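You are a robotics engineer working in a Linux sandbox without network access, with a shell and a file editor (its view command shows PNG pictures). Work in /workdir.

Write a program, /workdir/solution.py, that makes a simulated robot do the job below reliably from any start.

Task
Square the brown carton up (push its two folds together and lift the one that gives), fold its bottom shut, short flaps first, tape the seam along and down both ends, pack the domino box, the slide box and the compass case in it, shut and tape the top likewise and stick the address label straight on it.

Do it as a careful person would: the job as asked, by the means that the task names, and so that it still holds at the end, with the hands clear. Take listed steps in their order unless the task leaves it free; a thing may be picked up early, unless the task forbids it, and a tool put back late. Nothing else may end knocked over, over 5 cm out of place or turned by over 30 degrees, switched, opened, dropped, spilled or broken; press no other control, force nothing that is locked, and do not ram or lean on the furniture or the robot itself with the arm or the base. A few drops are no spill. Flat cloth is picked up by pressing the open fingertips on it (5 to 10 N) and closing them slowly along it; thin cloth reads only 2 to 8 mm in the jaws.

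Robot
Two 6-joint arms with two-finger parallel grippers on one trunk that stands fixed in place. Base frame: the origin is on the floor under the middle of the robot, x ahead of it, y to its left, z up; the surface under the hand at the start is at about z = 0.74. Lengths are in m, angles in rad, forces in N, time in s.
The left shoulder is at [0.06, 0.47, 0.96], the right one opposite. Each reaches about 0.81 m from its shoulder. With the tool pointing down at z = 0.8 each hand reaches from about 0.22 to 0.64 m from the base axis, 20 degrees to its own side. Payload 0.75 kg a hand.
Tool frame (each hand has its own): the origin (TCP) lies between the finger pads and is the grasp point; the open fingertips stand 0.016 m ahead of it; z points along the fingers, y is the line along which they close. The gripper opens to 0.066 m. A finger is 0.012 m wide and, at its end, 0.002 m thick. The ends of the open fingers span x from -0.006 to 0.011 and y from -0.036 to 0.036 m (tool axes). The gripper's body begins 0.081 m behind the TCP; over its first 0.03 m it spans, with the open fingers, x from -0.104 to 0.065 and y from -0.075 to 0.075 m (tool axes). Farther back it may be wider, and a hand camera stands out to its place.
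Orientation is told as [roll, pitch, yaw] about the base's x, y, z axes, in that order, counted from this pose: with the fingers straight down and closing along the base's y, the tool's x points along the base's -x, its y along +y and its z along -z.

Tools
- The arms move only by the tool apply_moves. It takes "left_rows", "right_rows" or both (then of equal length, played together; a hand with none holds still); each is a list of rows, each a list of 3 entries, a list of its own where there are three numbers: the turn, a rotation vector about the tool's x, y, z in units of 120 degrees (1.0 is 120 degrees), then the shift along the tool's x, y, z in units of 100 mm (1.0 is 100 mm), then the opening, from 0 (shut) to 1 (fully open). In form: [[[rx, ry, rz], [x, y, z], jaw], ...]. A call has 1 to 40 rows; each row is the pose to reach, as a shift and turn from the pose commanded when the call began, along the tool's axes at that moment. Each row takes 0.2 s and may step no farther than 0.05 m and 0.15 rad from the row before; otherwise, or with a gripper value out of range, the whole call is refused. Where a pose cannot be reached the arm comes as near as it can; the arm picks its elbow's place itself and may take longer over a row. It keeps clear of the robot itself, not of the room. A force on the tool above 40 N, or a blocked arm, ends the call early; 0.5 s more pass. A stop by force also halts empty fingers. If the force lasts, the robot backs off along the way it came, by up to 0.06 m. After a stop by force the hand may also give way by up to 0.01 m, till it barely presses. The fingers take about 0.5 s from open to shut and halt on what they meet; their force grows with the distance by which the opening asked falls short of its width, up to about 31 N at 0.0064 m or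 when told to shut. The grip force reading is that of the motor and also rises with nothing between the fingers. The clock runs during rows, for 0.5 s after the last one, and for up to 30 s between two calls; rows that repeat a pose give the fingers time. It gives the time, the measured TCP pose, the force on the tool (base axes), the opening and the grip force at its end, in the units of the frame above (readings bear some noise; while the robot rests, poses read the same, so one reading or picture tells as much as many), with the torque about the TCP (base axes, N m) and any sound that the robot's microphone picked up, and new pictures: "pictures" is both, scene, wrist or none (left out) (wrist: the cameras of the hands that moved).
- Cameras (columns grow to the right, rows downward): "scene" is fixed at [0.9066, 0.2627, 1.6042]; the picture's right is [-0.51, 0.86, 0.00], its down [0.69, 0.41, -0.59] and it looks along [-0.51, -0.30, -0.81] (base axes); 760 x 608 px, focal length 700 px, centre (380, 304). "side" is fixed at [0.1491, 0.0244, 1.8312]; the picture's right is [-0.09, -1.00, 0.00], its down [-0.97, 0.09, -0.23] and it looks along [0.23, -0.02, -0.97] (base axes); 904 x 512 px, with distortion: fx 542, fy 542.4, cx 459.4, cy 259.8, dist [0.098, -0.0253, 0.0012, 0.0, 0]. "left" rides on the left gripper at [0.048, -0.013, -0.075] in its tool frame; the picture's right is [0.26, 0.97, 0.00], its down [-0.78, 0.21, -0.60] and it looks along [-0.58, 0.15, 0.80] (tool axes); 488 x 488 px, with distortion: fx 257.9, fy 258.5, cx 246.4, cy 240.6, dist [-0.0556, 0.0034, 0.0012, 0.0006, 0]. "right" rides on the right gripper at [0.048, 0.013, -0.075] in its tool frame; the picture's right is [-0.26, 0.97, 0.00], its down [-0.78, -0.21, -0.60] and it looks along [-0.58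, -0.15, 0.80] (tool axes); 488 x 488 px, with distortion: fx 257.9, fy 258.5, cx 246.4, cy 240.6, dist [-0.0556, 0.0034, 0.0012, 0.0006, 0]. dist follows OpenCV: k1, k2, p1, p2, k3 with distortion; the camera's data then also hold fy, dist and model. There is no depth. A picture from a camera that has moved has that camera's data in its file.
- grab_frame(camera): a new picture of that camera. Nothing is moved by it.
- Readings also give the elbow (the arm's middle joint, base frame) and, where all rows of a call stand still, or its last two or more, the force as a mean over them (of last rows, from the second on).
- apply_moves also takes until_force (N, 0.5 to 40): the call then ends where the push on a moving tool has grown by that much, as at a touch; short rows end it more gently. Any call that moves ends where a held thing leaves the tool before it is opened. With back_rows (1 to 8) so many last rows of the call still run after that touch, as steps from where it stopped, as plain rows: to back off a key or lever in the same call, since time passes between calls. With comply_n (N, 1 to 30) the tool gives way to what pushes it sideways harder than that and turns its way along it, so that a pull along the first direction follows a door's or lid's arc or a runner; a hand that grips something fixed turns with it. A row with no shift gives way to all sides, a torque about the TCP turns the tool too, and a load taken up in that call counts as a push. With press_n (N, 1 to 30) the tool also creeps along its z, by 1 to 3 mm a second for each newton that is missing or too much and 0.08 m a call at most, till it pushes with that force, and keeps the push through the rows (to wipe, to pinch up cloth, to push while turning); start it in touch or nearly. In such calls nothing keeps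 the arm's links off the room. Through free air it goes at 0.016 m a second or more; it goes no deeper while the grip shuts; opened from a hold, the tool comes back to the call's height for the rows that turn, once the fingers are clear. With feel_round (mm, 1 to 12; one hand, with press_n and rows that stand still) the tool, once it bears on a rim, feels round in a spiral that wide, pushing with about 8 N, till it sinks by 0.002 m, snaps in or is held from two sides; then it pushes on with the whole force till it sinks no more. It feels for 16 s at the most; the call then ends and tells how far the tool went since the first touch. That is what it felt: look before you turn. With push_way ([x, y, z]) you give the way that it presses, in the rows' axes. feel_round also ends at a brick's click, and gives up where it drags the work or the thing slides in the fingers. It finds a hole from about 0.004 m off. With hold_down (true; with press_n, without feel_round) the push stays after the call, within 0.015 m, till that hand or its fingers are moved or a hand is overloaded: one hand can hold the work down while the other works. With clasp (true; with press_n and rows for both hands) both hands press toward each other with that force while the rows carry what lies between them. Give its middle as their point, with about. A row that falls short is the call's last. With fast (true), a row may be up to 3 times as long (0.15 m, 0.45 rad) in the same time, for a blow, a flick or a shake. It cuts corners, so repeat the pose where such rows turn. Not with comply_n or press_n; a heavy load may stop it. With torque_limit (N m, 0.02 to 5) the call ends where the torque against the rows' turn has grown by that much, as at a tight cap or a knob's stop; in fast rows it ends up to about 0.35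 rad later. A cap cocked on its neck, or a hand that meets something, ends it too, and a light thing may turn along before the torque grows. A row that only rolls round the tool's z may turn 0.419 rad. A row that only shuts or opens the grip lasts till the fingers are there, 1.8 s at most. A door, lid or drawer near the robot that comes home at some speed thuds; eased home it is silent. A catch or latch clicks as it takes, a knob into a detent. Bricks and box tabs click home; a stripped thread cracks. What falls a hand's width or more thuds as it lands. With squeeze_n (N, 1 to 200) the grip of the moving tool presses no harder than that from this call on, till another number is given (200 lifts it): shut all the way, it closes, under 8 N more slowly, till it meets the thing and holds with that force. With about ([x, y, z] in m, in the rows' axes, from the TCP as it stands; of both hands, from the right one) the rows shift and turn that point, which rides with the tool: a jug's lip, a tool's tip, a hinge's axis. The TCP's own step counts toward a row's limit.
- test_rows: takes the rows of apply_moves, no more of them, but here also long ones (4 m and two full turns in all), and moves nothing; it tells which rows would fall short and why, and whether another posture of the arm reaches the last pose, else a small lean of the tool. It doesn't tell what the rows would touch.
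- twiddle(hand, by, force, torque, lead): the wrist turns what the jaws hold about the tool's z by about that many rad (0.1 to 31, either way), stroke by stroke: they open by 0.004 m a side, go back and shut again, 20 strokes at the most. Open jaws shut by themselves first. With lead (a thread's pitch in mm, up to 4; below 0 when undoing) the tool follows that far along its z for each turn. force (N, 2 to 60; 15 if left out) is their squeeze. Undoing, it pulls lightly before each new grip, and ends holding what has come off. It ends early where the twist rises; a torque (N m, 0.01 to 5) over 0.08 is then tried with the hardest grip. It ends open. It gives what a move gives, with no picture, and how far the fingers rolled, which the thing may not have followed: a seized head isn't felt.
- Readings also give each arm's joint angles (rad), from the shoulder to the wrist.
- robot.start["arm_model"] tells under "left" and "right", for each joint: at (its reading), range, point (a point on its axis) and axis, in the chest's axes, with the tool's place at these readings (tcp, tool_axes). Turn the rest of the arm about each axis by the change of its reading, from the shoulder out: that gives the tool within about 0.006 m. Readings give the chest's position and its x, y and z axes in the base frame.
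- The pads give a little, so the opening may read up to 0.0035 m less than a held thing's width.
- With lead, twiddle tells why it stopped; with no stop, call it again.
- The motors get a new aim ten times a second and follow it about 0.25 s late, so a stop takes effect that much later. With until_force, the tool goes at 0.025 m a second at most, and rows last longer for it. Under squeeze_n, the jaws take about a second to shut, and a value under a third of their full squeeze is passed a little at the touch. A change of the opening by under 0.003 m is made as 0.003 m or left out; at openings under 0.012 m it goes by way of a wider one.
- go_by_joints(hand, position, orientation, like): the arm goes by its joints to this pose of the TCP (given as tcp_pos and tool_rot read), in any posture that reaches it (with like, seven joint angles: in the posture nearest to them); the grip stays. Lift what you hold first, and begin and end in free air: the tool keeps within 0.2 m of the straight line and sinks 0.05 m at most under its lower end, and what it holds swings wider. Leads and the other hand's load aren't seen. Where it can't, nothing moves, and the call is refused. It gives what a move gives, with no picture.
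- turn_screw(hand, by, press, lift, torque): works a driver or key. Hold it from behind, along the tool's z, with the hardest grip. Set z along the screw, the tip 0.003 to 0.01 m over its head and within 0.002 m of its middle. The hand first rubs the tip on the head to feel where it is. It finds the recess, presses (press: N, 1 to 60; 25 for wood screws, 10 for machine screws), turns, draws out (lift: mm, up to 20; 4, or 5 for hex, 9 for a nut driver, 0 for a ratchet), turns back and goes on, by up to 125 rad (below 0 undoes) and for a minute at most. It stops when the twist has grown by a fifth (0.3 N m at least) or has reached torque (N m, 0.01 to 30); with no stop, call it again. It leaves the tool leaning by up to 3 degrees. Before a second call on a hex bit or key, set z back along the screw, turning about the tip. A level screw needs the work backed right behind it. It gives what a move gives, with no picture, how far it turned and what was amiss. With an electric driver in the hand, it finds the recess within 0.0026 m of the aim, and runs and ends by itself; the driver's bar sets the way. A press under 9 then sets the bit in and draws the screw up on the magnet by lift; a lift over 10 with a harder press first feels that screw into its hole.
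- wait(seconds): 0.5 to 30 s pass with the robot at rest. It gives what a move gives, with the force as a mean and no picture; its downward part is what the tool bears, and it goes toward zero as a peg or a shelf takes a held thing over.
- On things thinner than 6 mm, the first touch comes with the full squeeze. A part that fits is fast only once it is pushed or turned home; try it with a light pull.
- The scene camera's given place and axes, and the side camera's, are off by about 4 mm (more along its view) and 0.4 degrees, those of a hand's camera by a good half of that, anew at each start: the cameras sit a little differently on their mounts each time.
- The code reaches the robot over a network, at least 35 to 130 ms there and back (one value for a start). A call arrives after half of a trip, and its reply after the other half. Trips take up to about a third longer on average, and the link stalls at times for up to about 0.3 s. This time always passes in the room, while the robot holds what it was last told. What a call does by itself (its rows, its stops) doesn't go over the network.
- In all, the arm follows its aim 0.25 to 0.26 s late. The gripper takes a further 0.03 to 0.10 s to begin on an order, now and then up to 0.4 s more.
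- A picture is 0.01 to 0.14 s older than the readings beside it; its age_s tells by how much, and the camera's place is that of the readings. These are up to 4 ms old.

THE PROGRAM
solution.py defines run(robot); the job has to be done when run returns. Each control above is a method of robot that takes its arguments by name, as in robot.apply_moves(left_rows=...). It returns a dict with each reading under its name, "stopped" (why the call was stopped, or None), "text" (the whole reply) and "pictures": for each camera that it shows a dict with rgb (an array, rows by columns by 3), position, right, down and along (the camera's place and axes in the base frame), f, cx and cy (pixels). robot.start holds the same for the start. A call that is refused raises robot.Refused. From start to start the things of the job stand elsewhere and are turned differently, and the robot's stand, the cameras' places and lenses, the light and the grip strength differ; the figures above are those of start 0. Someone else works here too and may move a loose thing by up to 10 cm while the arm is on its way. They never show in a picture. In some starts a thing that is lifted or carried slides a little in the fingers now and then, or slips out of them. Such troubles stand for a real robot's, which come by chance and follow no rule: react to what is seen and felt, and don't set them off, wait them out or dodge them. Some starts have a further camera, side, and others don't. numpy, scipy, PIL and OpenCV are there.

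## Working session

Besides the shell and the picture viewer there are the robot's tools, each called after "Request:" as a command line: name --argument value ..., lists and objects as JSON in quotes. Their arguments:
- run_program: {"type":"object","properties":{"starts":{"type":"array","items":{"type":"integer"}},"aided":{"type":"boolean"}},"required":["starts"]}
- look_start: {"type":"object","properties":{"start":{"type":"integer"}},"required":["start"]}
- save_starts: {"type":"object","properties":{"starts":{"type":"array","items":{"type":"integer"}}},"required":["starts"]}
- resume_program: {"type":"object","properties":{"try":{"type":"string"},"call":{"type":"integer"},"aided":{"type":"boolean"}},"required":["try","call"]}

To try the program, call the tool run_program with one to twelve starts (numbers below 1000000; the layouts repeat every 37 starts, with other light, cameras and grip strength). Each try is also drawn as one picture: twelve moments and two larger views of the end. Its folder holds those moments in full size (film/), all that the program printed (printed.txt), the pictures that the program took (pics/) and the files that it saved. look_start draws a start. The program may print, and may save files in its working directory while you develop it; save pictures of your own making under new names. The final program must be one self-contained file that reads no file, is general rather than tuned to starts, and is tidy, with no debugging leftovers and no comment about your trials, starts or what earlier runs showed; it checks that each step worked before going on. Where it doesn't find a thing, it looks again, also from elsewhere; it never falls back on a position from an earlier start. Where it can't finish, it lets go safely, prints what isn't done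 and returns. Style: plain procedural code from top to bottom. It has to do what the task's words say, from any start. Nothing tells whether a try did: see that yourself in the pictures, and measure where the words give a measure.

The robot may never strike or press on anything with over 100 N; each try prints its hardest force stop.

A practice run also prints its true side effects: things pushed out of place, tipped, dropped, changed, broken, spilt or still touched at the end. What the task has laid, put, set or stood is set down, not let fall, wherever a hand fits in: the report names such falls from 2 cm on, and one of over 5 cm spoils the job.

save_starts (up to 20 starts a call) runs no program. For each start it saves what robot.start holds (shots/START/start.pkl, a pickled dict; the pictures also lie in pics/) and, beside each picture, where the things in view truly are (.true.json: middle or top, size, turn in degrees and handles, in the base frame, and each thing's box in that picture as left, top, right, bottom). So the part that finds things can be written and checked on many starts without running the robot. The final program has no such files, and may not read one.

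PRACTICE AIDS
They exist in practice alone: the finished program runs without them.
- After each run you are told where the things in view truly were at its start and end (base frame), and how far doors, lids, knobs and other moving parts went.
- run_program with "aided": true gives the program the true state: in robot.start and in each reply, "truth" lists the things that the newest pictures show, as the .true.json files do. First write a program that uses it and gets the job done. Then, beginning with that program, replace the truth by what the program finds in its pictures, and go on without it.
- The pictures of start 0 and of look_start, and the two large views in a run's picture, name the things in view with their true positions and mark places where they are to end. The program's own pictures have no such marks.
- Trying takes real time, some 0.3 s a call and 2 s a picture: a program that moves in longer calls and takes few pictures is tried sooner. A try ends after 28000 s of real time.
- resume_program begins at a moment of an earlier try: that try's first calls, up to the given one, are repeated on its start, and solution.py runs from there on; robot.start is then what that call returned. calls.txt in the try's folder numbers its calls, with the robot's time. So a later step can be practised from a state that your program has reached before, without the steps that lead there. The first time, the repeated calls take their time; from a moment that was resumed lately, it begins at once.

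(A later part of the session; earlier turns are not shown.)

```bash
cd /workdir/dev; cat p2_see.py
```

```text
# ----------------------------------------------------------------- cameras

FIXED_PRIOR = np.r_[[0.005] * 3, np.radians([0.4] * 3)]
TABLE_COLOUR, CARD_COLOUR = np.array([119, 100, 84]), np.array([188, 150, 104])


def view(name, picture):
    """A picture with what is needed to place its camera."""
    axes = np.column_stack([picture['right'], picture['down'], picture['along']])
    u, _, vt = np.linalg.svd(axes)
    v = {'name': name, 'rgb': np.asarray(picture['rgb'], np.float32) * S['gain'].get(name, 1), 'told': pose(picture['position'], u @ vt),
         'f': np.array([picture['f'], picture.get('fy', picture['f'])]),
         'c': np.array([picture['cx'], picture['cy']]), 'dist': np.array(picture.get('dist', np.zeros(5)), float),
         'q': {hand: joints(hand) for hand in HANDS}, 'width': {hand: width(hand) for hand in HANDS}}
    if name in HANDS:
        v['told'] = inv(read_pose(name, LINK['last'])) @ v['told']
    v['T'] = camera_pose(v, S['cal'][name])
    return v


def camera_pose(v, cal):
    if v['name'] in HANDS:
        return fk(v['name'], v['q'][v['name']], cal) @ v['told'] @ small(cal[12:])
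    return v['told'] @ small(cal)


def look(*names):
    return [view(name, call('grab_frame', camera=name)['pictures'][name]) for name in names]


def fixed_cameras():
    return [name for name in ('side', 'scene') if name in S['cal']]


def project(v, points, T=None):
    T = v['T'] if T is None else T
    p = (np.asarray(points, float) - T[:3, 3]) @ T[:3, :3]
    z = np.maximum(p[..., 2], 1e-4)
    x, y = p[..., 0] / z, p[..., 1] / z
    k1, k2, p1, p2, k3 = v['dist']
    r = np.minimum(x * x + y * y, 3.0)
    g = 1 + r * (k1 + r * (k2 + r * k3))
    return np.stack([x * g + 2 * p1 * x * y + p2 * (r + 2 * x * x),
                     y * g + p1 * (r + 2 * y * y) + 2 * p2 * x * y], -1) * v['f'] + v['c']


def inside(v, pixels, border=0):
    rows, cols = v['rgb'].shape[:2]
    return np.all((pixels >= border) & (pixels <= [cols - 1 - border, rows - 1 - border]), -1)


def rays(v, pixels):
    K = np.array([[v['f'][0], 0, v['c'][0]], [0, v['f'][1], v['c'][1]], [0, 0, 1]])
    xy = cv2.undistortPoints(np.asarray(pixels, float).reshape(-1, 1, 2), K, v['dist'])[:, 0]
    return np.c_[xy, np.ones(len(xy))] @ v['T'][:3, :3].T


def on_level(v, pixels, z):
    d = rays(v, pixels)
    return v['T'][:3, 3] + d * ((z - v['T'][2, 3]) / d[:, 2:])


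def sample(image, pixels):
    """Image values at fractional pixels."""
    flat = pixels.reshape(-1, 2)[:, ::-1].T
    if image.ndim == 2:
        return map_coordinates(image, flat, order=1, mode='nearest').reshape(pixels.shape[:-1])
    return np.stack([sample(image[..., k], pixels) for k in range(image.shape[2])], -1)


def hsv(rgb):
    rgb = np.asarray(rgb, np.float32)
    out = cv2.cvtColor(rgb.reshape(-1, 1, 3) / 255, cv2.COLOR_RGB2HSV).reshape(rgb.shape)
    return out[..., 0], out[..., 1], out[..., 2]


def balance(views, points, colour, rank=50):
    """Set a camera's colour balance so that these points, at that rank of yellowness, have the given colour."""
    seen = []
    for v in views:
        pixels = project(v, points)
        seen.append(sample(v['rgb'], pixels[inside(v, pixels, 2) & ~behind_arms(v, points, 0.015)]))
    seen = np.vstack(seen) + 1
    seen = seen[(seen[:, 0] > 1.03 * seen[:, 1]) & (seen[:, 1] > seen[:, 2])]
    if len(seen) < 20:
        return
    seen = seen[np.argsort(seen[:, 1] / seen[:, 2])][len(seen) * (rank - 20) // 100:len(seen) * (rank + 20) // 100]
    gain = (colour / (np.median(seen / seen[:, 1:2], 0) * np.median(seen[:, 1]))).astype(np.float32)
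    S['gain'][views[0]['name']] = S['gain'].get(views[0]['name'], 1) * gain
    for v in views:
        v['rgb'] = v['rgb'] * gain
        v.pop('soft', None)


def is_card(rgb):
    r, g, b = np.moveaxis(np.log(rgb + 1), -1, 0)
    return (r - g > 0.11) & (r - g < 0.36) & (g - b > 0.26) & (g - b < 0.62) & (g > 3.8)


def is_robot(rgb):
    _, s, v = hsv(rgb)
    return (v < 0.17) | ((s < 0.14) & (v < 0.5))


def arm_balls(hand, q, opening):
    """An arm and its hand as balls: centres and radii. The fingers' balls come first."""
    F = chain(hand, q)
    parts = [[x, side * (opening / 2 + y), z, r] for side in (-1, 1) for x, y, z, r in (
        (0.002, 0.002, 0.011, 0.006), (0.002, 0.005, 0, 0.010), (0.002, 0.008, -0.014, 0.014),
        (0.002, 0.012, -0.031, 0.019), (-0.012, 0.016, -0.052, 0.017), (0.014, 0.016, -0.052, 0.017),
        (0, 0.016, -0.07, 0.02))]
    parts += [[x, y, -0.089, 0.018] for x in (-0.017, 0.017) for y in (-0.062, -0.035, 0, 0.035, 0.062)]
    parts += [[0.054, 0.013 * SIGN[hand], -0.081, 0.013], [-0.084, 0, -0.117, 0.029], [-0.045, 0, -0.12, 0.018],
              [0, 0, -0.12, 0.032], [0, 0, -0.155, 0.036], [0, 0, -0.195, 0.04]]
    parts = np.array(parts)
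    fore = apply(F[2], [[0, 0, z] for z in np.arange(0, 0.28, 0.034)])
    upper = apply(F[1], [[0, 0, z] for z in np.arange(0, 0.31, 0.05)])
    return np.vstack([apply(F[5], parts[:, :3]), fore, upper]), np.r_[parts[:, 3], [0.038] * 9, [0.045] * 7]


def behind_arms(v, points, slack=0.004):
    """Which points the arms hide from a camera."""
    eye = v['T'][:3, 3]
    d = points - eye
    far = np.linalg.norm(d, axis=1)
    hidden = np.zeros(len(points), bool)
    for hand in HANDS:
        centres, radii = arm_balls(hand, v['q'][hand], v['width'][hand])
        if hand == v['name']:
            centres, radii = centres[:14], radii[:14] - slack
        along = (d / far[:, None]) @ (centres - eye).T
        off = np.sum((centres - eye) ** 2, 1) - along ** 2
        hidden |= np.any((along > 0) & (along < far[:, None]) & (off < (radii + slack) ** 2), 1)
    return hidden


def hits(eye, points, poses, halves):
    """For the ray to each point and each block: at what share of the way it enters (inf if never)."""
    R = poses[:, :3, :3]
    o = np.einsum('bi,bij->bj', eye - poses[:, :3, 3], R)
    d = np.einsum('ni,bij->nbj', points - eye, R) + 1e-12
    a, b = (-halves - o) / d, (halves - o) / d
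    enter, leave = np.minimum(a, b).max(2), np.maximum(a, b).min(2)
    return np.where((enter < leave) & (enter > 0), enter, np.inf)


def block_corners(poses, halves):
    signs = np.array([[i, j, k] for i in (-1, 1) for j in (-1, 1) for k in (-1, 1)])
    return np.array([apply(T, signs * half) for T, half in zip(poses, halves)])


def level_map(v, image, centre, reach, z, cell):
    """An image resampled on a level plane; zero where the camera doesn't see it."""
    ticks = np.arange(-round(reach / cell), round(reach / cell) + 1) * cell
    points = np.stack(np.broadcast_arrays(centre[0] + ticks[None], centre[1] + ticks[:, None], z), -1)
    pixels = project(v, points).astype(np.float32)
    return cv2.remap(image.astype(np.float32), pixels[..., 0], pixels[..., 1], cv2.INTER_LINEAR)


def colour_votes(v, colour):
    """Per pixel: 1 for the colour, -1 for another, 0 where the robot is."""
    rgb = cv2.GaussianBlur(v['rgb'], (0, 0), 1.0)
    votes = np.where(colour(rgb), 1.0, -1.0)
    arms = np.zeros(votes.shape, np.uint8)
    for hand in HANDS:
        centres, radii = arm_balls(hand, v['q'][hand], v['width'][hand])
        depths = (centres - v['T'][:3, 3]) @ v['T'][:3, 2]
        for pixel, radius, depth in zip(project(v, centres), radii, depths):
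            if depth > 0.02 and np.abs(pixel).max() < 3000:
                cv2.circle(arms, tuple(pixel.astype(int).tolist()), int((radius + 0.012) / depth * v['f'][0]), 1, -1)
    _, s, value = hsv(rgb)
    votes[(arms > 0) & (votes < 0) & ((s < 0.22) | (value < 0.3))] = 0
    return votes


def search(views, votes, solids, centre, reach, yaws, cell=0.004):
    """Best place on the table for a shape (convex solids about its foot): x, y, yaw, match."""
    z = TABLE + np.mean([solid[:, 2].mean() for solid in solids])
    half = int(1.5 * max(np.abs(solid).max() for solid in solids) / cell) + 10
    maps = [level_map(v, vote, centre, reach + half * cell, z, cell) for v, vote in zip(views, votes)]
    best = (0, 0, 0, -np.inf)
    for yaw in yaws:
        score, total = 0, 0
        for v, seen in zip(views, maps):
            eye, mask = v['T'][:3, 3], np.zeros((2 * half + 1,) * 2, np.uint8)
            for solid in solids:
                d = apply(planar(*centre[:2], yaw), solid) - eye
                flat = (eye + d * (z - eye[2]) / d[:, 2:])[:, :2] - centre[:2]
                hull = cv2.convexHull(np.round((flat / cell + half) * 8).astype(np.int32))
                cv2.fillConvexPoly(mask, hull, 1, shift=3)
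            halo = cv2.dilate(mask, np.ones((9, 9), np.uint8)) - mask
            template = mask / mask.sum() - 0.6 * halo / halo.sum()
            score = score + cv2.matchTemplate(seen, template.astype(np.float32), cv2.TM_CCORR)
            total += 1.6
        row, col = np.unravel_index(np.argmax(score), score.shape)
        if score[row, col] / total > best[3]:
            middle = (len(score) - 1) / 2
            best = (centre[0] + (col - middle) * cell, centre[1] + (row - middle) * cell, yaw, score[row, col] / total)
    return best


def find_edges(v, points, outward, along, colour, window):
    """Near each projected edge point, the step out of the colour: pixel, normal, found, could be seen."""
    if 'soft' not in v:
        v['soft'] = cv2.GaussianBlur(v['rgb'].astype(np.float32), (0, 0), 0.8)
    pixels = project(v, points)
    t = project(v, points + 1e-3 * along) - pixels
    n = t[:, ::-1] * [1, -1] / (np.linalg.norm(t, axis=1)[:, None] + 1e-9)
    n *= np.where(np.sum(n * (project(v, points + 1e-3 * outward) - pixels), 1) < 0, -1, 1)[:, None]
    offsets = np.arange(-2 * window - 6, 2 * window + 7) / 2
    line = pixels[:, None] + offsets[:, None] * n[:, None]
    profile = sample(v['soft'], line)
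    own, robot, shown = colour(profile), is_robot(profile), inside(v, line, 1)
    a, b = profile[:, 4:-8], profile[:, 8:-4]
    step = np.linalg.norm(a - b, axis=2) / (np.linalg.norm(a + b, axis=2) / 2 + 60)
    valid = own[:, :-12] & shown[:, :-12] & shown[:, 12:] & ~(robot[:, 12:] & (window > 5))
    score = step * valid * np.where(own[:, 12:], 0.7, 1) * np.exp(-0.5 * (offsets[6:-6] / window) ** 2)
    k = np.clip(score.argmax(1), 1, score.shape[1] - 2)
    low, top, high = (step[np.arange(len(k)), k + i] for i in (-1, 0, 1))
    found = (score[np.arange(len(k)), k] > 0.035) & (top >= 0.97 * low) & (top >= 0.97 * high)
    fine = np.clip((high - low) / (2 * np.maximum(2 * top - low - high, 1e-6)), -1, 1)
    middle = len(offsets) // 2
    return pixels + (offsets[6:-6][k] + fine / 2)[:, None] * n, n, found, shown[:, middle] & ~robot[:, middle - 6]


def refine(views, model, outline, x, sigma, windows, cameras=None):
    """Fit the numbers x of a model to edges. Gives x, its spread and each view's share of edges found.

    model(x) gives the poses of its bodies, outline(poses, view, window) the edge points to look for.
    """
    x, start, free = np.array(x, float), np.array(x, float), np.flatnonzero(sigma)
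    sigma = np.asarray(sigma, float)[free]
    cameras = cameras or (lambda _: [v['T'] for v in views])
    for window in windows:
        poses, matches = model(x), []
        for v, T in zip(views, cameras(x)):
            v['T'] = T
            body, local, outward, along, colour = outline(poses, v, window)
            points, outward, along = (np.einsum('nij,nj->ni', poses[body, :3, :3], a) for a in (local, outward, along))
            pixels, n, found, shown = find_edges(v, points + poses[body, :3, 3], outward, along, colour, window)
            matches.append((body[found], np.c_[local, np.ones(len(local))][found], pixels[found], n[found], shown.sum()))

        def misses(x):
            poses = model(x)
            return [np.sum((project(v, np.einsum('nij,nj->ni', poses[body, :3], local), T) - pixels) * n, 1)
                    for v, T, (body, local, pixels, n, _) in zip(views, cameras(x), matches)]

        r = np.concatenate(misses(x))
        J = np.column_stack([(np.concatenate(misses(x + 1e-5 * np.eye(len(x))[j])) - r) / 1e-5 for j in free]) * sigma
        now, change = (x - start)[free] / sigma, np.zeros(len(free))
        for scale in np.geomspace(window, max(0.7, window / 6), 8):
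            w = 0.5 / (1 + ((r + J @ change) / scale) ** 2) ** 2 / max(1.0, scale)
            H = J.T @ (w[:, None] * J) + np.eye(len(free))
            change = -np.linalg.solve(H, J.T @ (w * r) + now)
        x[free] += change * sigma
    spread = np.zeros(len(x))
    spread[free] = np.sqrt(np.diag(np.linalg.inv(H))) * sigma
    counts = np.array([[np.sum(np.abs(r) < 1.5), match[4]] for r, match in zip(misses(x), matches)])
    for v, T in zip(views, cameras(x)):
        v['T'] = T
    return x, spread, counts


def face_edges(poses, halves, v, faces, spacing):
    """Points along the rims of faces (block, axis, side) that the camera sees, and whether a block lies beyond."""
    body, local, outward, along = [], [], [], []
    for b, axis, side in faces:
        for k in range(3):
            if k != axis:
                m = 3 - k - axis
                count = max(2, int(2 * halves[b, m] / spacing))
                for s in (-1, 1):
                    p = np.zeros((count, 3))
                    p[:, axis], p[:, k] = side * halves[b, axis], s * halves[b, k]
                    p[:, m] = np.linspace(-1, 1, count) * (halves[b, m] - 0.005)
                    body += [b] * count
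                    local.append(p)
                    outward += [s * np.eye(3)[k]] * count
                    along += [np.eye(3)[m]] * count
    body, local, outward, along = np.array(body), np.vstack(local), np.array(outward), np.array(along)
    eye = v['T'][:3, 3]
    points, inner, outer = (np.einsum('nij,nj->ni', poses[body, :3, :3], local + d * outward) + poses[body, :3, 3]
                            for d in (0, -0.003, 0.007))
    keep = inside(v, project(v, points), 2) & ((points - eye) @ v['T'][:3, 2] > 0.02) & ~behind_arms(v, points)
    keep &= (hits(eye, inner, poses, halves).min(1) > 0.995) & (hits(eye, points, poses, halves * 0.98).min(1) > 0.98)
    beyond = hits(eye, outer, poses, halves)
    return body[keep], local[keep], outward[keep], along[keep], beyond[keep]


# -------------------------------------------------------------- the carton

LENGTH, BREADTH, HEIGHT, CARD, FLAP = 0.2205, 0.150, 0.096, 0.0035, 0.0755
# The carton's x runs along its long walls, its z toward its bottom. The walls are front (-y), right,
# back and left. Its shape is the angle of its corners, then the inward angles of the four bottom
# flaps and the four top flaps.
FLAT = np.r_[np.radians(2), np.zeros(8)]
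ON_FRONT = np.column_stack([X, Z, -Y])
PLATES = np.array([[LENGTH / 2, HEIGHT / 2, CARD / 2], [BREADTH / 2, HEIGHT / 2 - CARD, CARD / 2]] * 2
                  + [[LENGTH / 2 - 0.003, FLAP / 2, CARD / 2], [BREADTH / 2 - 0.003, FLAP / 2, CARD / 2]] * 4)


def plates(T, shape):
    """Poses of the four walls and eight flaps; each has its z outward and its y toward the bottom."""
    slant = np.array([np.cos(shape[0]), np.sin(shape[0]), 0])
    runs = [X, slant, -X, -slant]
    middles = [-slant * BREADTH / 2, X * LENGTH / 2, slant * BREADTH / 2, -X * LENGTH / 2]
    out = []
    for run, middle in zip(runs, middles):
        normal = np.array([run[1], -run[0], 0])
        out.append(T @ pose(middle + normal * CARD / 2, np.column_stack([run, Z, normal])))
    for k, angle in enumerate(shape[1:]):
        end = 1 if k < 4 else -1
        hinge = pose([0, end * PLATES[k % 4, 1], 0], turn([-end * angle, 0, 0]))
        out.append(out[k % 4] @ hinge @ pose([0, end * FLAP / 2, 0]))
    return np.array(out)


def carton_outline(poses, v, window):
    """Edges of the carton to look for: at first only its outline, later also the clear edges within."""
    eye = v['T'][:3, 3]
    facing = np.einsum('bi,bi->b', eye - poses[:, :3, 3], poses[:, :3, 2])
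    facing /= np.linalg.norm(eye - poses[:, :3, 3], axis=1)
    faces = [(b, 2, np.sign(f)) for b, f in enumerate(facing) if abs(f) > 0.12]
    body, local, outward, along, beyond = face_edges(poses, PLATES, v, faces, 0.012)
    keep = np.isinf(beyond.min(1))
    if window <= 5:
        other = poses[beyond.argmin(1), :3, 2]
        hinged = np.where(body < 4, outward[:, 0] == 0, outward[:, 1] * np.where(body < 8, 1, -1) < 0)
        creased = np.abs(np.sum(other * poses[body, :3, 2], 1)) < 0.8
        keep |= creased | ((body >= 4) & ~hinged)
    return body[keep], local[keep], outward[keep], along[keep], is_card


def lying(x, y, yaw, corner):
    """The carton's pose when it lies on its front wall, with its middle over x, y."""
    return planar(x, y, yaw, TABLE + CARD + BREADTH / 2 * np.sin(corner)) @ pose(R=ON_FRONT)


def find_flat_carton(views):
    """x, y and yaw of the flat carton, with its short top panel toward the robot's left."""
    solids = block_corners(plates(lying(0, 0, 0, FLAT[0]), FLAT), PLATES) - TABLE * Z
    for v in views:
        balance([v], lattice((0.25, 0.65), (-0.5, 0.45), TABLE, 40), TABLE_COLOUR, 30)
    votes = [colour_votes(v, is_card) for v in views]
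    x, y, yaw, _ = search(views, votes, solids, np.array([0.42, 0.0]), 0.26, np.radians(np.arange(-170, -10, 5)), 0.006)
    return search(views, votes, solids, np.array([x, y]), 0.02, yaw + np.radians(np.arange(-4, 5)))


def calibrate(groups, places, windows):
    """Fit arms and cameras to groups of pictures, each of the flat carton at one place."""
    names = list(S['cal'])
    priors = [ARM_PRIOR if name in HANDS else FIXED_PRIOR for name in names]
    cuts = np.cumsum([len(prior) for prior in priors])
    views = [v for group in groups for v in group]
    for k, group in enumerate(groups):
        for v in group:
            v['group'] = k

    def model(x):
        return np.vstack([plates(lying(*place, FLAT[0]), FLAT) for place in x[cuts[-1]:].reshape(-1, 3)])

    def outline(poses, v, window):
        body, *rest = carton_outline(poses[12 * v['group']:12 * v['group'] + 12], v, window)
        return body + 12 * v['group'], *rest

    def cameras(x):
        cal = dict(zip(names, np.split(x, cuts)))
        return [camera_pose(v, cal[v['name']]) for v in views]

    start = np.r_[np.zeros(cuts[-1]), np.ravel(places)]
    x, spread, counts = refine(views, model, outline, start, np.r_[np.concatenate(priors), [0.02, 0.02, 0.05] * len(groups)],
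                               windows, cameras)
    S['cal'] = dict(zip(names, np.split(x, cuts)))
    return x[cuts[-1]:].reshape(-1, 3), spread, counts
```

```bash
cd /workdir/dev; cat p5_carton.py h1.py; for f in x2 x4 x11 x12 x17 x18 x19; do echo "## $f"; cat $f.py; done
```

```text
# ------------------------------------------------------- moving the carton

BOTTOM_UP, UPRIGHT = np.eye(3), rot(X, 180)


def note_carton(T, shape=None):
    S['carton'] = T
    if shape is not None:
        S['shape'] = np.array(shape, float)
    S['things']['carton'] = (plates(T, S['shape']), PLATES)


def on_table(T, lift=0.0, shape=None):
    lowest = block_corners(plates(T, S['shape'] if shape is None else shape), PLATES)[..., 2].min()
    return shifted(T, (TABLE + lift - lowest) * Z)


def fit_carton(views, doubt, reach=0.12):
    """Find the carton near where it should be, and its shape within the doubt (degrees) about each angle."""
    T = S['carton']
    solids = block_corners(plates(T, S['shape']), PLATES) - np.r_[T[:2, 3], TABLE]
    fixed = [v for v in views if v['name'] not in HANDS]
    votes = [colour_votes(v, is_card) for v in fixed]
    x, y, yaw, match = search(fixed, votes, solids, T[:2, 3], reach, np.radians(np.arange(-40, 41, 4)), 0.005)
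    T = pose([x, y, T[2, 3]], turn(yaw * Z) @ T[:3, :3])

    def placed(x):
        return pose(T[:3, 3] + x[:3], turn(x[3:6]) @ T[:3, :3])

    sigma = np.r_[0.01, 0.01, 0.001, 0.004, 0.004, 0.06, np.radians(doubt)]
    x, spread, counts = refine(views, lambda x: plates(placed(x), x[6:]), carton_outline,
                               np.r_[np.zeros(6), S['shape']], sigma, [16, 12, 8, 5, 3, 3])
    note_carton(placed(x), x[6:])
    report_carton(views, match, spread, counts)  # DEV
    return counts[:, 0].sum() / max(1, counts[:, 1].sum())


def find_carton(doubt=(6,) + (5,) * 8):
    watch(S['carton'][:3, 3])
    return fit_carton(look(*fixed_cameras(), *HANDS), doubt)


def on_wall(wall, spot, azimuth, slope, roll):
    """Tool pose, in the carton's frame, that sets both fingertips on a wall, where the spot faces it."""
    face = wall @ pose([*(spot @ wall[:3, :2]), CARD / 2], rot(Z, azimuth))
    R = frame(rot(Y, 90 - slope) @ -Z, roll * Y)
    return face @ tip([0, 0, 0.0055 * np.cos(np.radians(slope))], R)


def carry(goal, walls, push=7, lift=0.025):
    """Clasp the carton between both hands by two walls (the left hand's first) and set it down in another pose."""
    start, shape = S['carton'], S['shape'].copy()
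    square = np.r_[np.pi / 2, shape[1:]]
    steps = int(gap(start, goal)[1] / 0.25) + 3
    way = [start] + [on_table(between(start, goal, t), lift) for t in np.linspace(0, 1, steps)] + [on_table(goal, -0.001)]
    spot = np.clip(0.2 * start[2, :3], -0.035, 0.035) * [1, 1, 0.2]
    before, after = plates(np.eye(4), shape), plates(np.eye(4), square)
    blocks, poses, normals = obstacles(['carton']), {}, {}
    for hand, wall in zip(HANDS, walls):
        options = []
        for hold in [(spot, azimuth, slope, roll) for azimuth in range(0, 360, 15) for slope in (40, 50, 60) for roll in (1, -1)]:
            path = [shifted(start @ on_wall(before[wall], *hold), 0.02 * start[:3, :3] @ before[wall, :3, 2]),
                    start @ on_wall(before[wall], *hold)] + [T @ on_wall(after[wall], *hold) for T in way[1:]]
            path.append(shifted(path[-1], 0.03 * goal[:3, :3] @ after[wall, :3, 2]))
            if max(T[2, 2] for T in path) < -0.2:
                mark, joints_path = rate(hand, path, blocks, 0.85)
                if joints_path is not None:
                    own = clearance(hand, joints_path[1], (plates(start, shape), PLATES), 0.85, first=14)
                    options.append((min(mark, 30 * own), joints_path[0], path, hold))
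        mark, q, poses[hand], hold = max(options, key=lambda o: o[0], default=(-1, None, None, None))
        log('carry', hand, mark, hold)  # DEV
        if mark < 0.05:
            raise Failed('the %s arm can not turn the carton' % hand)
        travel(hand, q, 0.85, 0.012)
        normals[hand] = after[wall, :3, 2]
    for k, T in enumerate(way):
        forces = {hand: -push * T[:3, :3] @ normals[hand] for hand in HANDS}
        if k == 0:
            move(*(poses[hand][1] for hand in HANDS), step=0.006)
        move(*(poses[hand][k + 1] for hand in HANDS), forces=forces, step=0.012, angle=0.06, rows=4)
    note_carton(on_table(goal), square)
    move(forces={hand: np.zeros(3) for hand in HANDS}, rows=4)
    move(*(poses[hand][-1] for hand in HANDS), step=0.01)


def hold_wall(wall, end, roll, along, depth=0.084):
    """Tool pose that pinches a wall through the open flap at one end (1: bottom, -1: top)."""
    return wall @ tip([along, end * (HEIGHT / 2 + FLAP - depth), 0], frame(-end * Y, roll * Z))


def shift_carton(goal, end, walls=(0, 2), lift=0.025):
    """Take the carton by a long wall with one hand and set it down in another pose."""
    start, shape = S['carton'], S['shape'].copy()
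    square = np.r_[np.pi / 2, shape[1:]]
    before, after = plates(start, shape), plates(np.eye(4), square)
    blocks, options = obstacles(['carton']), []
    for wall, goal in [(wall, goal @ pose(R=rot(Z, half))) for wall in walls for half in (0, 180)]:
        hanging = before[wall] @ inv(after[wall])
        steps = int(gap(hanging, goal)[1] / 0.25) + 3
        way = [on_table(between(hanging, goal, t), lift, square) for t in np.linspace(0, 1, steps)] + [on_table(goal, 0, square)]
        for hand in HANDS:
            for hold in [(end, roll, along) for roll in (1, -1) for along in (0, -0.035, 0.035, -0.07, 0.07)]:
                path = [hold_wall(before[wall], *hold, depth) for depth in (-0.015, 0.04, 0.084)]
                path += [hold_wall(T @ after[wall], *hold) for T in way]
                path.append(hold_wall(way[-1] @ after[wall], *hold, -0.012))
                options.append((*rate(hand, path, blocks, 0.5), hand, path, goal))
    mark, postures_, hand, path, goal = max(options, key=lambda o: o[0])
    log('shift', [(i, o[2], round(float(o[0]), 2)) for i, o in enumerate(options) if o[0] > -1])  # DEV
    if mark < 0.05:
        raise Failed('no arm can move the carton')
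    park(HANDS[hand == 'left'])
    travel(hand, postures_[0], 0.5, 0.012)
    move(**{hand: path[1:3]}, step=0.012)
    settle(**{hand: path[2]})
    grip(**{hand: 0})
    move(**{hand: path[3]}, step=0.01)
    move(**{hand: path[4:-2]}, step=0.015, angle=0.06)
    move(**{hand: path[-2]}, step=0.005)
    note_carton(on_table(goal, 0, square), square)
    grip(**{hand: 0.4})
    move(**{hand: path[-1]}, step=0.012)
def flap_face(k, angle, corner=None):
    shape = S['shape'].copy()
    T = S['carton']
    if corner is not None:
        shape[0] = corner
    wall = plates(T, shape)[k % 4]
    end = 1 if k < 8 else -1
    return wall @ pose([0, end * PLATES[k % 4, 1], 0], rot(Z, 90 - 90 * end) @ rot(X, -angle))
def touch(face, spot, R, opening=0.0):
    n = face[:3, 2]
    return tip(apply(face, [*spot, CARD / 2]) + n * (0.0055 * abs(n @ R[:, 0]) + (0.002 + opening / 2) * abs(n @ R[:, 1])), R)
def but(*ks):
    poses, halves = S['things']['carton']
    others = [i for i in range(12) if i not in ks]
    S['things']['rest'] = (poses[others], halves[others])
    blocks = obstacles(['carton']); del S['things']['rest']
    return blocks
def fold_short(angles, radius=0.045, lean=35):
    first = 4 if S['carton'][2, 2] > 0 else 8
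    ks = sorted((first + 1, first + 3), key=lambda k: -flap_face(k, 0)[1, 3])
    P = {}
    for hand, k in zip(HANDS, ks):
        faces = [flap_face(k, a, np.pi / 2) for a in angles]
        out = flap_face(k, 0, np.pi / 2)
        options = []
        for roll in (1, -1):
            R = frame(out[:3, :3] @ rot(X, lean) @ -Y, roll * out[:3, 0])
            path = [touch(f, (0, radius), R, 0.066) for f in faces]
            options.append((*rate(hand, path, but(k, k % 4), 1), path))
        log(hand, [o[0] for o in options])
        P[hand] = max(options, key=lambda o: o[0])
    return P
def pinch_wall(hand, wall, end, alongs, depth=0.084):
    P = plates(S['carton'], S['shape'])[wall]; options = []
    for hold in [(end, roll, along) for roll in (1, -1) for along in alongs]:
        path = [hold_wall(P, *hold, d) for d in (-0.015, 0.04, depth)]
        options.append((*rate(hand, path, obstacles(['carton']), 0.5, other_arm(hand)), path))
    m, q, path = max(options, key=lambda o: o[0]); log('pinch', m)
    travel(hand, q[0], 0.5, 0.012); move(**{hand: path[1:]}, step=0.012); settle(**{hand: path[2]}); grip(**{hand: 0})
    return path
def square_face(k, angle, held):
    T, sh = S['carton'], S['shape'].copy()
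    W = plates(T, sh)[held]; sh[0] = np.pi / 2
    note_carton(W @ inv(plates(np.eye(4), sh)[held]), sh)
def leanings(leans=(10, 25, 40, 55), step=30):
    return [rot(Z, a) @ rot(Y, l) @ rot(Z, r - a) @ DOWN for a in range(0, 360, step) for l in leans for r in range(0, 360, step)]
def plan_fold(hand, k, angles, spot, jaw=0, n=3):
    blocks, other = but(k, k % 4), other_arm(hand)
    faces = [flap_face(k, a) for a in angles]
    out = []
    for R in leanings():
        if R[:, 2] @ faces[1][:3, 2] > 0.1: continue
        path = [touch(f, spot, R, 0.066 * jaw) for f in faces]
        path.insert(0, shifted(path[0], 0.03 * Z))
        mark, q = rate(hand, path, blocks, jaw, other)
        if q is not None: out.append((mark + 0.1 * -(R[:, 2] @ faces[1][:3, 2]), q, path))
    out = sorted(out, key=lambda o: -o[0])[:n]
    for m, q, p in out: log(hand, round(m, 2), p[0][:3, 2], p[0][:3, 1], np.degrees(q[0]).round())
    return out[0]
def deck():
    """Frame on the middle of the carton's upper opening: x away from the robot, y to the left, z up."""
    T = S['carton']; y = T[:3, 0] * np.sign(T[1, 0])
    return pose(T[:3, 3] + (HEIGHT / 2 + CARD / 2) * Z, frame(Z, y))
def flap_of(way):
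    P = plates(S['carton'], S['shape'])
    return (4 if S['carton'][2, 2] > 0 else 8) + int(np.argmax(P[:4, :3, 2] @ way))
def set_flap(k, angle):
    sh = S['shape'].copy(); sh[k - 3] = np.radians(angle); note_carton(S['carton'], sh)
def straddle(psi, lean=55, radius=0.042, y=0.062, jaw=1.0, alpha=None):
    """left hand, deck frame"""
    a = np.radians(psi); span = 0.066 * jaw
    outer = np.array([BREADTH / 2 + CARD / 2 - radius * np.sin(a) + 0.006 * np.cos(a), 0, radius * np.cos(a) + 0.005 * np.sin(a) - 0.002])
    L = np.radians(lean); z = np.array([0, -np.sin(L), -np.cos(L)]); up = np.array([0, -np.cos(L), np.sin(L)])
    al = np.arcsin(outer[2] / 0.066 / np.sin(L)) if alpha is None else np.radians(alpha)
    yy = X * np.cos(al) + up * np.sin(al)
    outer[1] = y + 0.066 * yy[1]
    return outer - span / 2 * yy, z, yy
def own_side(hand):
    return deck() @ pose(R=rot(Z, 90 + 90 * SIGN[hand]))
def fork(hand, roll, psi, rho, lean=50, y=0.07, back=0.0):
    R = frame(rot(X, -lean) @ -Z, roll * X)
    return own_side(hand) @ pose([BREADTH / 2 + CARD / 2, 0, -CARD / 2], rot(Y, -psi)) @ tip(np.array([0, y, rho]) - back * R[:, 2], R)
def plan_fork(hand):
    options = []
    for roll in (1, -1):
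        path = [fork(hand, roll, 0, 0.055), fork(hand, roll, 0, -0.003)] + [fork(hand, roll, p, r, l) for p, r, l in ((15, -0.003, 50), (30, 0.005, 52), (45, 0.02, 60), (60, 0.04, 72))]
        path += [fork(hand, roll, 55, 0.045, 72, back=0.06)]
        options.append((*rate(hand, path, obstacles(['carton']), 0.5), path))
    log([o[0] for o in options])
    return max(options, key=lambda o: o[0])[1:]
def sweep(hand, roll, psi, y=0.02, rho=0.056, lean=48):
    """closed fingertips on the outside of the hand's own long flap"""
    a = np.radians(psi); R = rot(Z, -np.interp(psi, [0, 50], [15, 0])) @ frame(rot(X, -lean) @ -Z, roll * X)
    p = [BREADTH / 2 + CARD / 2 - rho * np.sin(a) + 0.005 * np.cos(a), y, rho * np.cos(a) + 0.006 * np.sin(a) - CARD / 2]
    return own_side(hand) @ tip(p, R)
def best(hand, paths, blocks, jaw, other=None):
    options = [(*rate(hand, p, blocks, jaw, other), p) for p in paths]
    log(hand, [round(float(o[0]), 2) for o in options])
    return max(options, key=lambda o: o[0])[1:]
ROLLER=np.array([0.141,-0.05,0])
def gun_at(p,t,lean):
    a=np.radians(lean); x=-Z*np.cos(a)-t*np.sin(a); z=np.cross(x,-t*np.cos(a)+Z*np.sin(a)); R=np.column_stack([x,np.cross(z,x),z]); return pose(p-R@ROLLER,R)
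def gunlog(G):
    t=LINK.get('truth',{}).get('blue tape gun')
    if t:
        off=np.array([-0.004,0.0015,0]); T=tool('right')@inv(G)
        log('     gun: centre',np.round(apply(inv(T),t['centre']+off)*1000),'handle',np.round(apply(inv(T),t['handles'][0]+off)*1000),'roller(kin)',np.round(apply(inv(deck())@T,ROLLER)*1000))
    for n,t in LINK.get('truth',{}).items():
        if 'tape' in n and 'gun' not in n: log('    ',t)
G33=inv(pose([0,0,-0.038],rot(Y,33.7)))@pose([-0.058,-0.017,-0.008],DOWN)
def hold_flaps(y, z=0.0, lean=40, roll=1):
    return deck() @ tip([0, y, z + 0.003], frame(rot(X, -lean) @ -Z, roll * X))
def felt(hand):
    """force at S['point'] that explains the joints' lag"""
    q = joints(hand); c = nearest(hand, S['cmd'][hand], q, NOMINAL)
    lag = c + sag(hand, q) - q - lead(hand, q, np.zeros(3))
    J = np.column_stack([lead(hand, q, e) - lead(hand, q, np.zeros(3)) for e in np.eye(3)])
    w = 1 / np.array([0.004, 0.013, 0.008, 0.004, 0.004, 0.01])
    return np.linalg.lstsq(J * w[:, None], lag * w, rcond=None)[0]
def true_roller(G):
    t = LINK.get('truth', {}).get('blue tape gun')
    if not t: return
    off = np.array([-0.004, 0.0015, 0]); T = tool('right') @ inv(G)
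    c, h = apply(inv(T), t['centre'] + off), apply(inv(T), t['handles'][0] + off)
    v = c - h; yaw = np.arctan2(v[1], v[0]) - np.arctan2(0.017, 0.093); pit = np.arctan2(-v[2], np.hypot(v[0], v[1]))
    Tt = T @ pose(c, turn([0, 0, yaw]) @ turn([0, pit, 0]))
    log('     roller kin', np.round(apply(inv(deck()) @ T, ROLLER) * 1000), 'true', np.round(apply(inv(deck()) @ Tt, ROLLER) * 1000), 'twist %.1f pitch %.1f lean %.0f' % (np.degrees(yaw), np.degrees(pit), np.degrees(np.arctan2(-Tt[:3, 0] @ S.get('t', deck()[:3, 1]), -Tt[2, 0]))), 'push', np.round(felt('right') @ deck()[:3, :3], 1))
## x2
def experiment(robot):
    F=planar(*S['flat']); del S['things']['unknown']; u=F[:3,0]
    half=(LENGTH+BREADTH)/2
    def P(side,x,z,deg,y=0.033):
        R=frame(-Z*np.cos(np.radians(deg))-side*u*np.sin(np.radians(deg)),-u)
        return pose(apply(F,[x,0,z])-R@[0.002,-y,0.016],R)
    Lp=lambda x,z,d: P(-1,x,z,d,0.002)
    Rp=lambda x,z,d: P(1,x,z,d)
    def tips(): log('    tips',[np.round(apply(inv(F)@tool(h),[0.002,y,0.016])*1000,1) for h,y in zip(HANDS,(-0.002,-0.033))])
    reach('left',Lp(-half-0.008,0.1,24),0); reach('right',Rp(half+0.008,0.1,9),1)
    move(Lp(-half-0.008,0.02,24),Rp(half+0.008,0.025,9),step=0.02)
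    move(Lp(-half-0.008,0.003,24),Rp(half+0.008,0.007,9),step=0.006); settle(0.0007,left=Lp(-half-0.008,0.003,24),right=Rp(half+0.008,0.007,9))
    for f,z in ((3,0),(14,0),(14,0.012)):
        move(Lp(-half,0.003,24),Rp(half,0.007+z,9),step=0.004,rows=5,forces={'left':f*u,'right':-f*u}); tips(); peek()
    def arc(t):
        s=0.1*np.clip((t-20)/50,0,1); a=np.radians(t); x=-half+s
        return Lp(x-0.0035*np.sin(a),0.003,max(24,t-48)),Rp(x+LENGTH+0.15*np.cos(a)+0.0035*np.sin(a),0.002+0.15*np.sin(a)-0.008*min(1,t/60),9+9*min(1,t/60))
    for a,b,f in ((7,15,8),(15,40,3),(40,65,2),(65,90,1)):
        w=[arc(t) for t in np.linspace(a,b,5)[1:]]
        move([x[0] for x in w],[x[1] for x in w],step=0.008,forces={'left':f*u,'right':-f*u}); tips(); peek()
    look('left','right','scene'); move(jaws={'left':0}); mark('up')
    move(right=shifted(aimed('right'),0.06*u+0.01*Z),step=0.006,forces={'left':0*u,'right':0*u}); peek()
    call('wait',seconds=10); peek()
## x4
def experiment(robot):
    F=planar(*S['flat']); u=F[:3,0]; half=(LENGTH+BREADTH)/2
    T0=aimed('right')
    def at(t):
        a=np.radians([90,t]); return shifted(T0,0.15*(np.diff(np.cos(a))*u+np.diff(np.sin(a))*Z))
    last=90
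    for t,f in ((110,12),(131,5),(110,3),(92,0)):
        move(right=[at(x) for x in np.linspace(last,t,5)[1:]],step=0.008,forces={'right':-f*Z-1*u}); last=t; peek(cam='right' if t>120 else 'side')
    look('right')
    move(right=shifted(aimed('right'),0.015*u+0.03*Z),step=0.01,forces={'right':0*Z}); peek(); call('wait',seconds=15); peek(); park('right'); peek(); look('scene'); move(jaws={'left':1}); mark('square')
## x11
def experiment(robot):
    LINK['quiet'] = True
    shift_carton(planar(0.35, -0.02, np.radians(90)), 1)
    find_carton(); move(jaws={'left': 1}); mark('stood')
    angles = [-30, -10, 0, 10, 20, 40, 60, 75, 90, 105, 120]
    P = fold_short(angles)
    for h in HANDS: travel(h, P[h][1][0], 1, 0.012)
    LINK['quiet'] = False
    for a, b in ((1, 4), (4, 6), (6, 9), (9, 11)):
        move(*(P[h][2][a:b] for h in HANDS), step=0.006); peek()
    look('scene', 'left')
    move(*(P[h][2][9::-1] for h in HANDS), step=0.012); peek()
    call('wait', seconds=10); peek(); look('scene'); move(jaws={'left': 1}); mark('short')
## x12
def experiment(robot):
    LINK['quiet'] = True
    P = plates(S['carton'], S['shape'])
    near = min((0, 2), key=lambda k: P[k][0, 3]); right = min((1, 3), key=lambda k: P[k][1, 3])
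    park('right')
    pinch_wall('left', near, 1, [0.05 * np.sign(P[near][1, 0])]); peek()
    square_face(0, 0, near)
    k = 4 + right; out = flap_face(k, 0); side = -np.sign(out[0, 0])
    options = []
    angles = [-35, -20, -10, -5, 0, 5, 10, 20, 30]
    for roll in (1, -1):
        R = frame(out[:3, :3] @ rot(X, 40) @ -Y, roll * out[:3, 0])
        path = [touch(flap_face(k, a), (0.028 * side, 0.055), R, 0.066) for a in angles]
        options.append((*rate('right', path[:5], but(k, k % 4), 1, other_arm('right')), path))
    m, q, path = max(options, key=lambda o: o[0]); log(m)
    travel('right', q[0], 1, 0.012)
    LINK['quiet'] = False
    for T in path[2:]:
        move(right=T, step=0.005); peek()
    R = path[0][:3, :3]
    for a in (30, 50, 70, 90):
        move(right=touch(flap_face(k, a), (0, 0.045), R, 0.02), jaws={'right': 0.3}, step=0.005); peek()
    move(right=[touch(flap_face(k, a), (0, 0.045), R, 0.02) for a in (70, 45, 20, -10)], step=0.01); peek()
    call('wait', seconds=10); peek()
    move(right=[touch(flap_face(k, a), (0, 0.04), R, 0.02) for a in (20, 45, 70, 90, 110, 120)], step=0.006); peek()
    move(right=[touch(flap_face(k, a), (0, 0.04), R, 0.02) for a in (90, 70, 45, 20, -10)], step=0.01); peek()
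    call('wait', seconds=10); peek(); move(jaws={'right': 0.3}); mark('one')
## x17
def experiment(robot):
    LINK['quiet'] = True
    D = deck(); near = flap_of(-D[:3, 0]); far = flap_of(D[:3, 0]); A = flap_of(-D[:3, 1]); B = flap_of(D[:3, 1])
    set_flap(A, 76)
    f = lambda roll, psi, rho=-0.002, **k: fork('right', roll, psi, rho, 40, 0.078, **k)
    qr, pr = best('right', [[f(r, 0, 0.06), f(r, 0), f(r, 18), f(r, 36), f(r, 54), f(r, 20), f(r, 20, back=0.1)] for r in (1, -1)], obstacles(['carton']), 0.5)
    move(right=shifted(aimed('right'), 0.05 * Z - 0.05 * Y)); grip(left=0.5); move(left=shifted(aimed('left'), 0.1 * Z)); park('left')
    travel('right', qr[0], 0.4, 0.008); move(right=pr[1], step=0.01); peek(); grip(right=0); peek()
    out = flap_face(B, 0); side = np.sign(out[:3, 0] @ D[:3, 0])
    q, path = best('left', [[touch(flap_face(B, a), (0.02 * side, 0.05), frame(out[:3, :3] @ rot(X, 48) @ -Y, roll * out[:3, 0])) for a in (-25, 0, 20, 45, 70, 90, 108)] for roll in (1, -1)], but(B, B % 4), 0, other_arm('left'))
    travel('left', q[0], 0, 0.012)
    move(left=path[1:], step=0.006); peek()
    LINK['quiet'] = False
    move(right=pr[2:5], step=0.006, angle=0.05); peek()
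    set_flap(A, 90); set_flap(B, 90); set_flap(near, 50)
    move(left=shifted(aimed('left'), 0.06 * Z + 0.06 * Y), step=0.012); peek()
    q, path = best('left', [[sweep('left', r, a) for a in (-22, 0, 20, 40, 60, 75, 90)] for r in (1, -1)], but(far, far % 4), 0, other_arm('left'))
    travel('left', q[0], 0, 0.008)
    move(left=path[1:4], step=0.006); peek()
    move(left=path[4:], step=0.006); move(forces={'left': -10 * Z}, rows=3); peek(); set_flap(far, 90)
    move(right=pr[5], step=0.006, angle=0.05); grip(right=0.35); peek(); move(right=pr[6], step=0.01); peek(); set_flap(near, 25)
    q, path = best('right', [[sweep('right', r, a) for a in (0, 20, 40, 60, 75, 90)] for r in (1, -1)], but(near, near % 4), 0, other_arm('right'))
    travel('right', q[0], 0, 0.008)
    move(right=path[1:], step=0.006); move(forces={'right': -10 * Z}, rows=3); peek(); set_flap(near, 90); look('scene')
    move(jaws={'left': 0}); mark('shut')
    call('wait', seconds=30)
    move(*(shifted(aimed(h), 0.07 * Z - 0.03 * SIGN[h] * Y) for h in HANDS), forces={h: 0 * Z for h in HANDS}, step=0.01); peek()
    move(jaws={'left': 0}); mark('loose')
## x18
def experiment(robot):
    LINK['quiet'] = True
    note_carton(planar(0.351, 0.007, np.radians(-92.3), 0.8635), np.radians([90, 53, 88, 53, 88, 0, 0, 0, 0]))
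    S['things'].pop('unknown', None); log(list(S['things']))
    q, path = best('left', [[hold_flaps(0.07, z, roll=r) for z in (0.065, 0.03, 0)] for r in (1, -1)], obstacles(['carton']), 1)
    park('right'); travel('left', q[0], 1, 0.008); move(left=path[1:], step=0.008); move(forces={'left': -14 * Z}, rows=3); peek()
    set_flap(4, 90); set_flap(6, 90)
    gun=planar(0.450,-0.3025,np.radians(10),0.769); G=pose([-0.058,-0.017,-0.008],DOWN)
    reach('right',shifted(gun@G,0.1*Z),1); move(right=gun@G,step=0.015); settle(right=gun@G); grip(right=0,rest=6)
    G = G33; S['point']['right']=apply(inv(G),ROLLER); S['weight']['right']=(apply(inv(G),[0.02,0,0]),3.4)
    move(right=shifted(aimed('right'),0.1*Z),step=0.01); move(right=shifted(aimed('right'),0.15*Z))
    D = deck(); t = D[:3, 1]
    def at(s, z, L): return gun_at(apply(D, [0, s, z]), t, L) @ G
    q = nearest('right', at(-0.17, 0.04, -30), S['aim']['right']); log(np.degrees(S['aim']['right']), np.degrees(q))
    swing({'right': q}, speed=0.6); look('side', 'scene'); gunlog(G); move(jaws={'right': 0}); mark('gun')
    LINK['quiet'] = False
    e = 0.114 + 0.0125
    move(right=[at(-0.15, -0.05, -30)], step=0.015); move(right=at(-e + 0.003, -0.05, -30), step=0.005); move(forces={'right': 5 * t}, rows=3, rest=3); look('scene'); gunlog(G); show('carton')
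    move(right=at(-e + 0.003, 0.0, -30), step=0.005); look('scene'); gunlog(G)
    move(right=[at(-0.12, 0.008, -30), at(-0.11, 0.0105, -30)], forces={'right': -8 * Z}, step=0.003); look('scene'); gunlog(G)
    move(right=at(-0.03, 0.0105, -25), step=0.006); look('scene', 'side'); gunlog(G); show('carton')
    move(jaws={'right': 0}); mark('begun')
## x19
def experiment(robot):
    G = G33; D = deck(); t = D[:3, 1]
    def at(s, z, L): return gun_at(apply(D, [0, s, z]), t, L) @ G
    e = 0.114 + 0.0125
    def see(*c): look('scene', *c); true_roller(G)
    move(right=[at(-0.15, -0.05, 0)], step=0.015); see(); move(right=at(-e + 0.008, -0.05, 0), step=0.005); move(forces={'right': 4 * t}, rows=3, rest=3); see()
    move(right=at(-e + 0.008, -0.01, 0), step=0.005); see()
    move(right=at(-e + 0.008, 0.03, 0), step=0.004, forces={'right': 1 * t}); see()
    move(right=at(-0.07, 0.03, -5), step=0.004, forces={'right': 4 * t}); see()
    move(right=at(-0.06, 0.0105, -10), forces={'right': -8 * Z + 4 * t}, rows=6); see()
    move(right=at(-0.0, 0.0105, -10), step=0.006); see('side')
    move(left=shifted(aimed('left'), 0.05 * Z + 0.12 * Y), forces={'left': 0 * Z}, step=0.015); peek()
    move(right=at(0.09, 0.0105, -15), step=0.006); see()
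    move(jaws={'right': 0}); mark('along')
```

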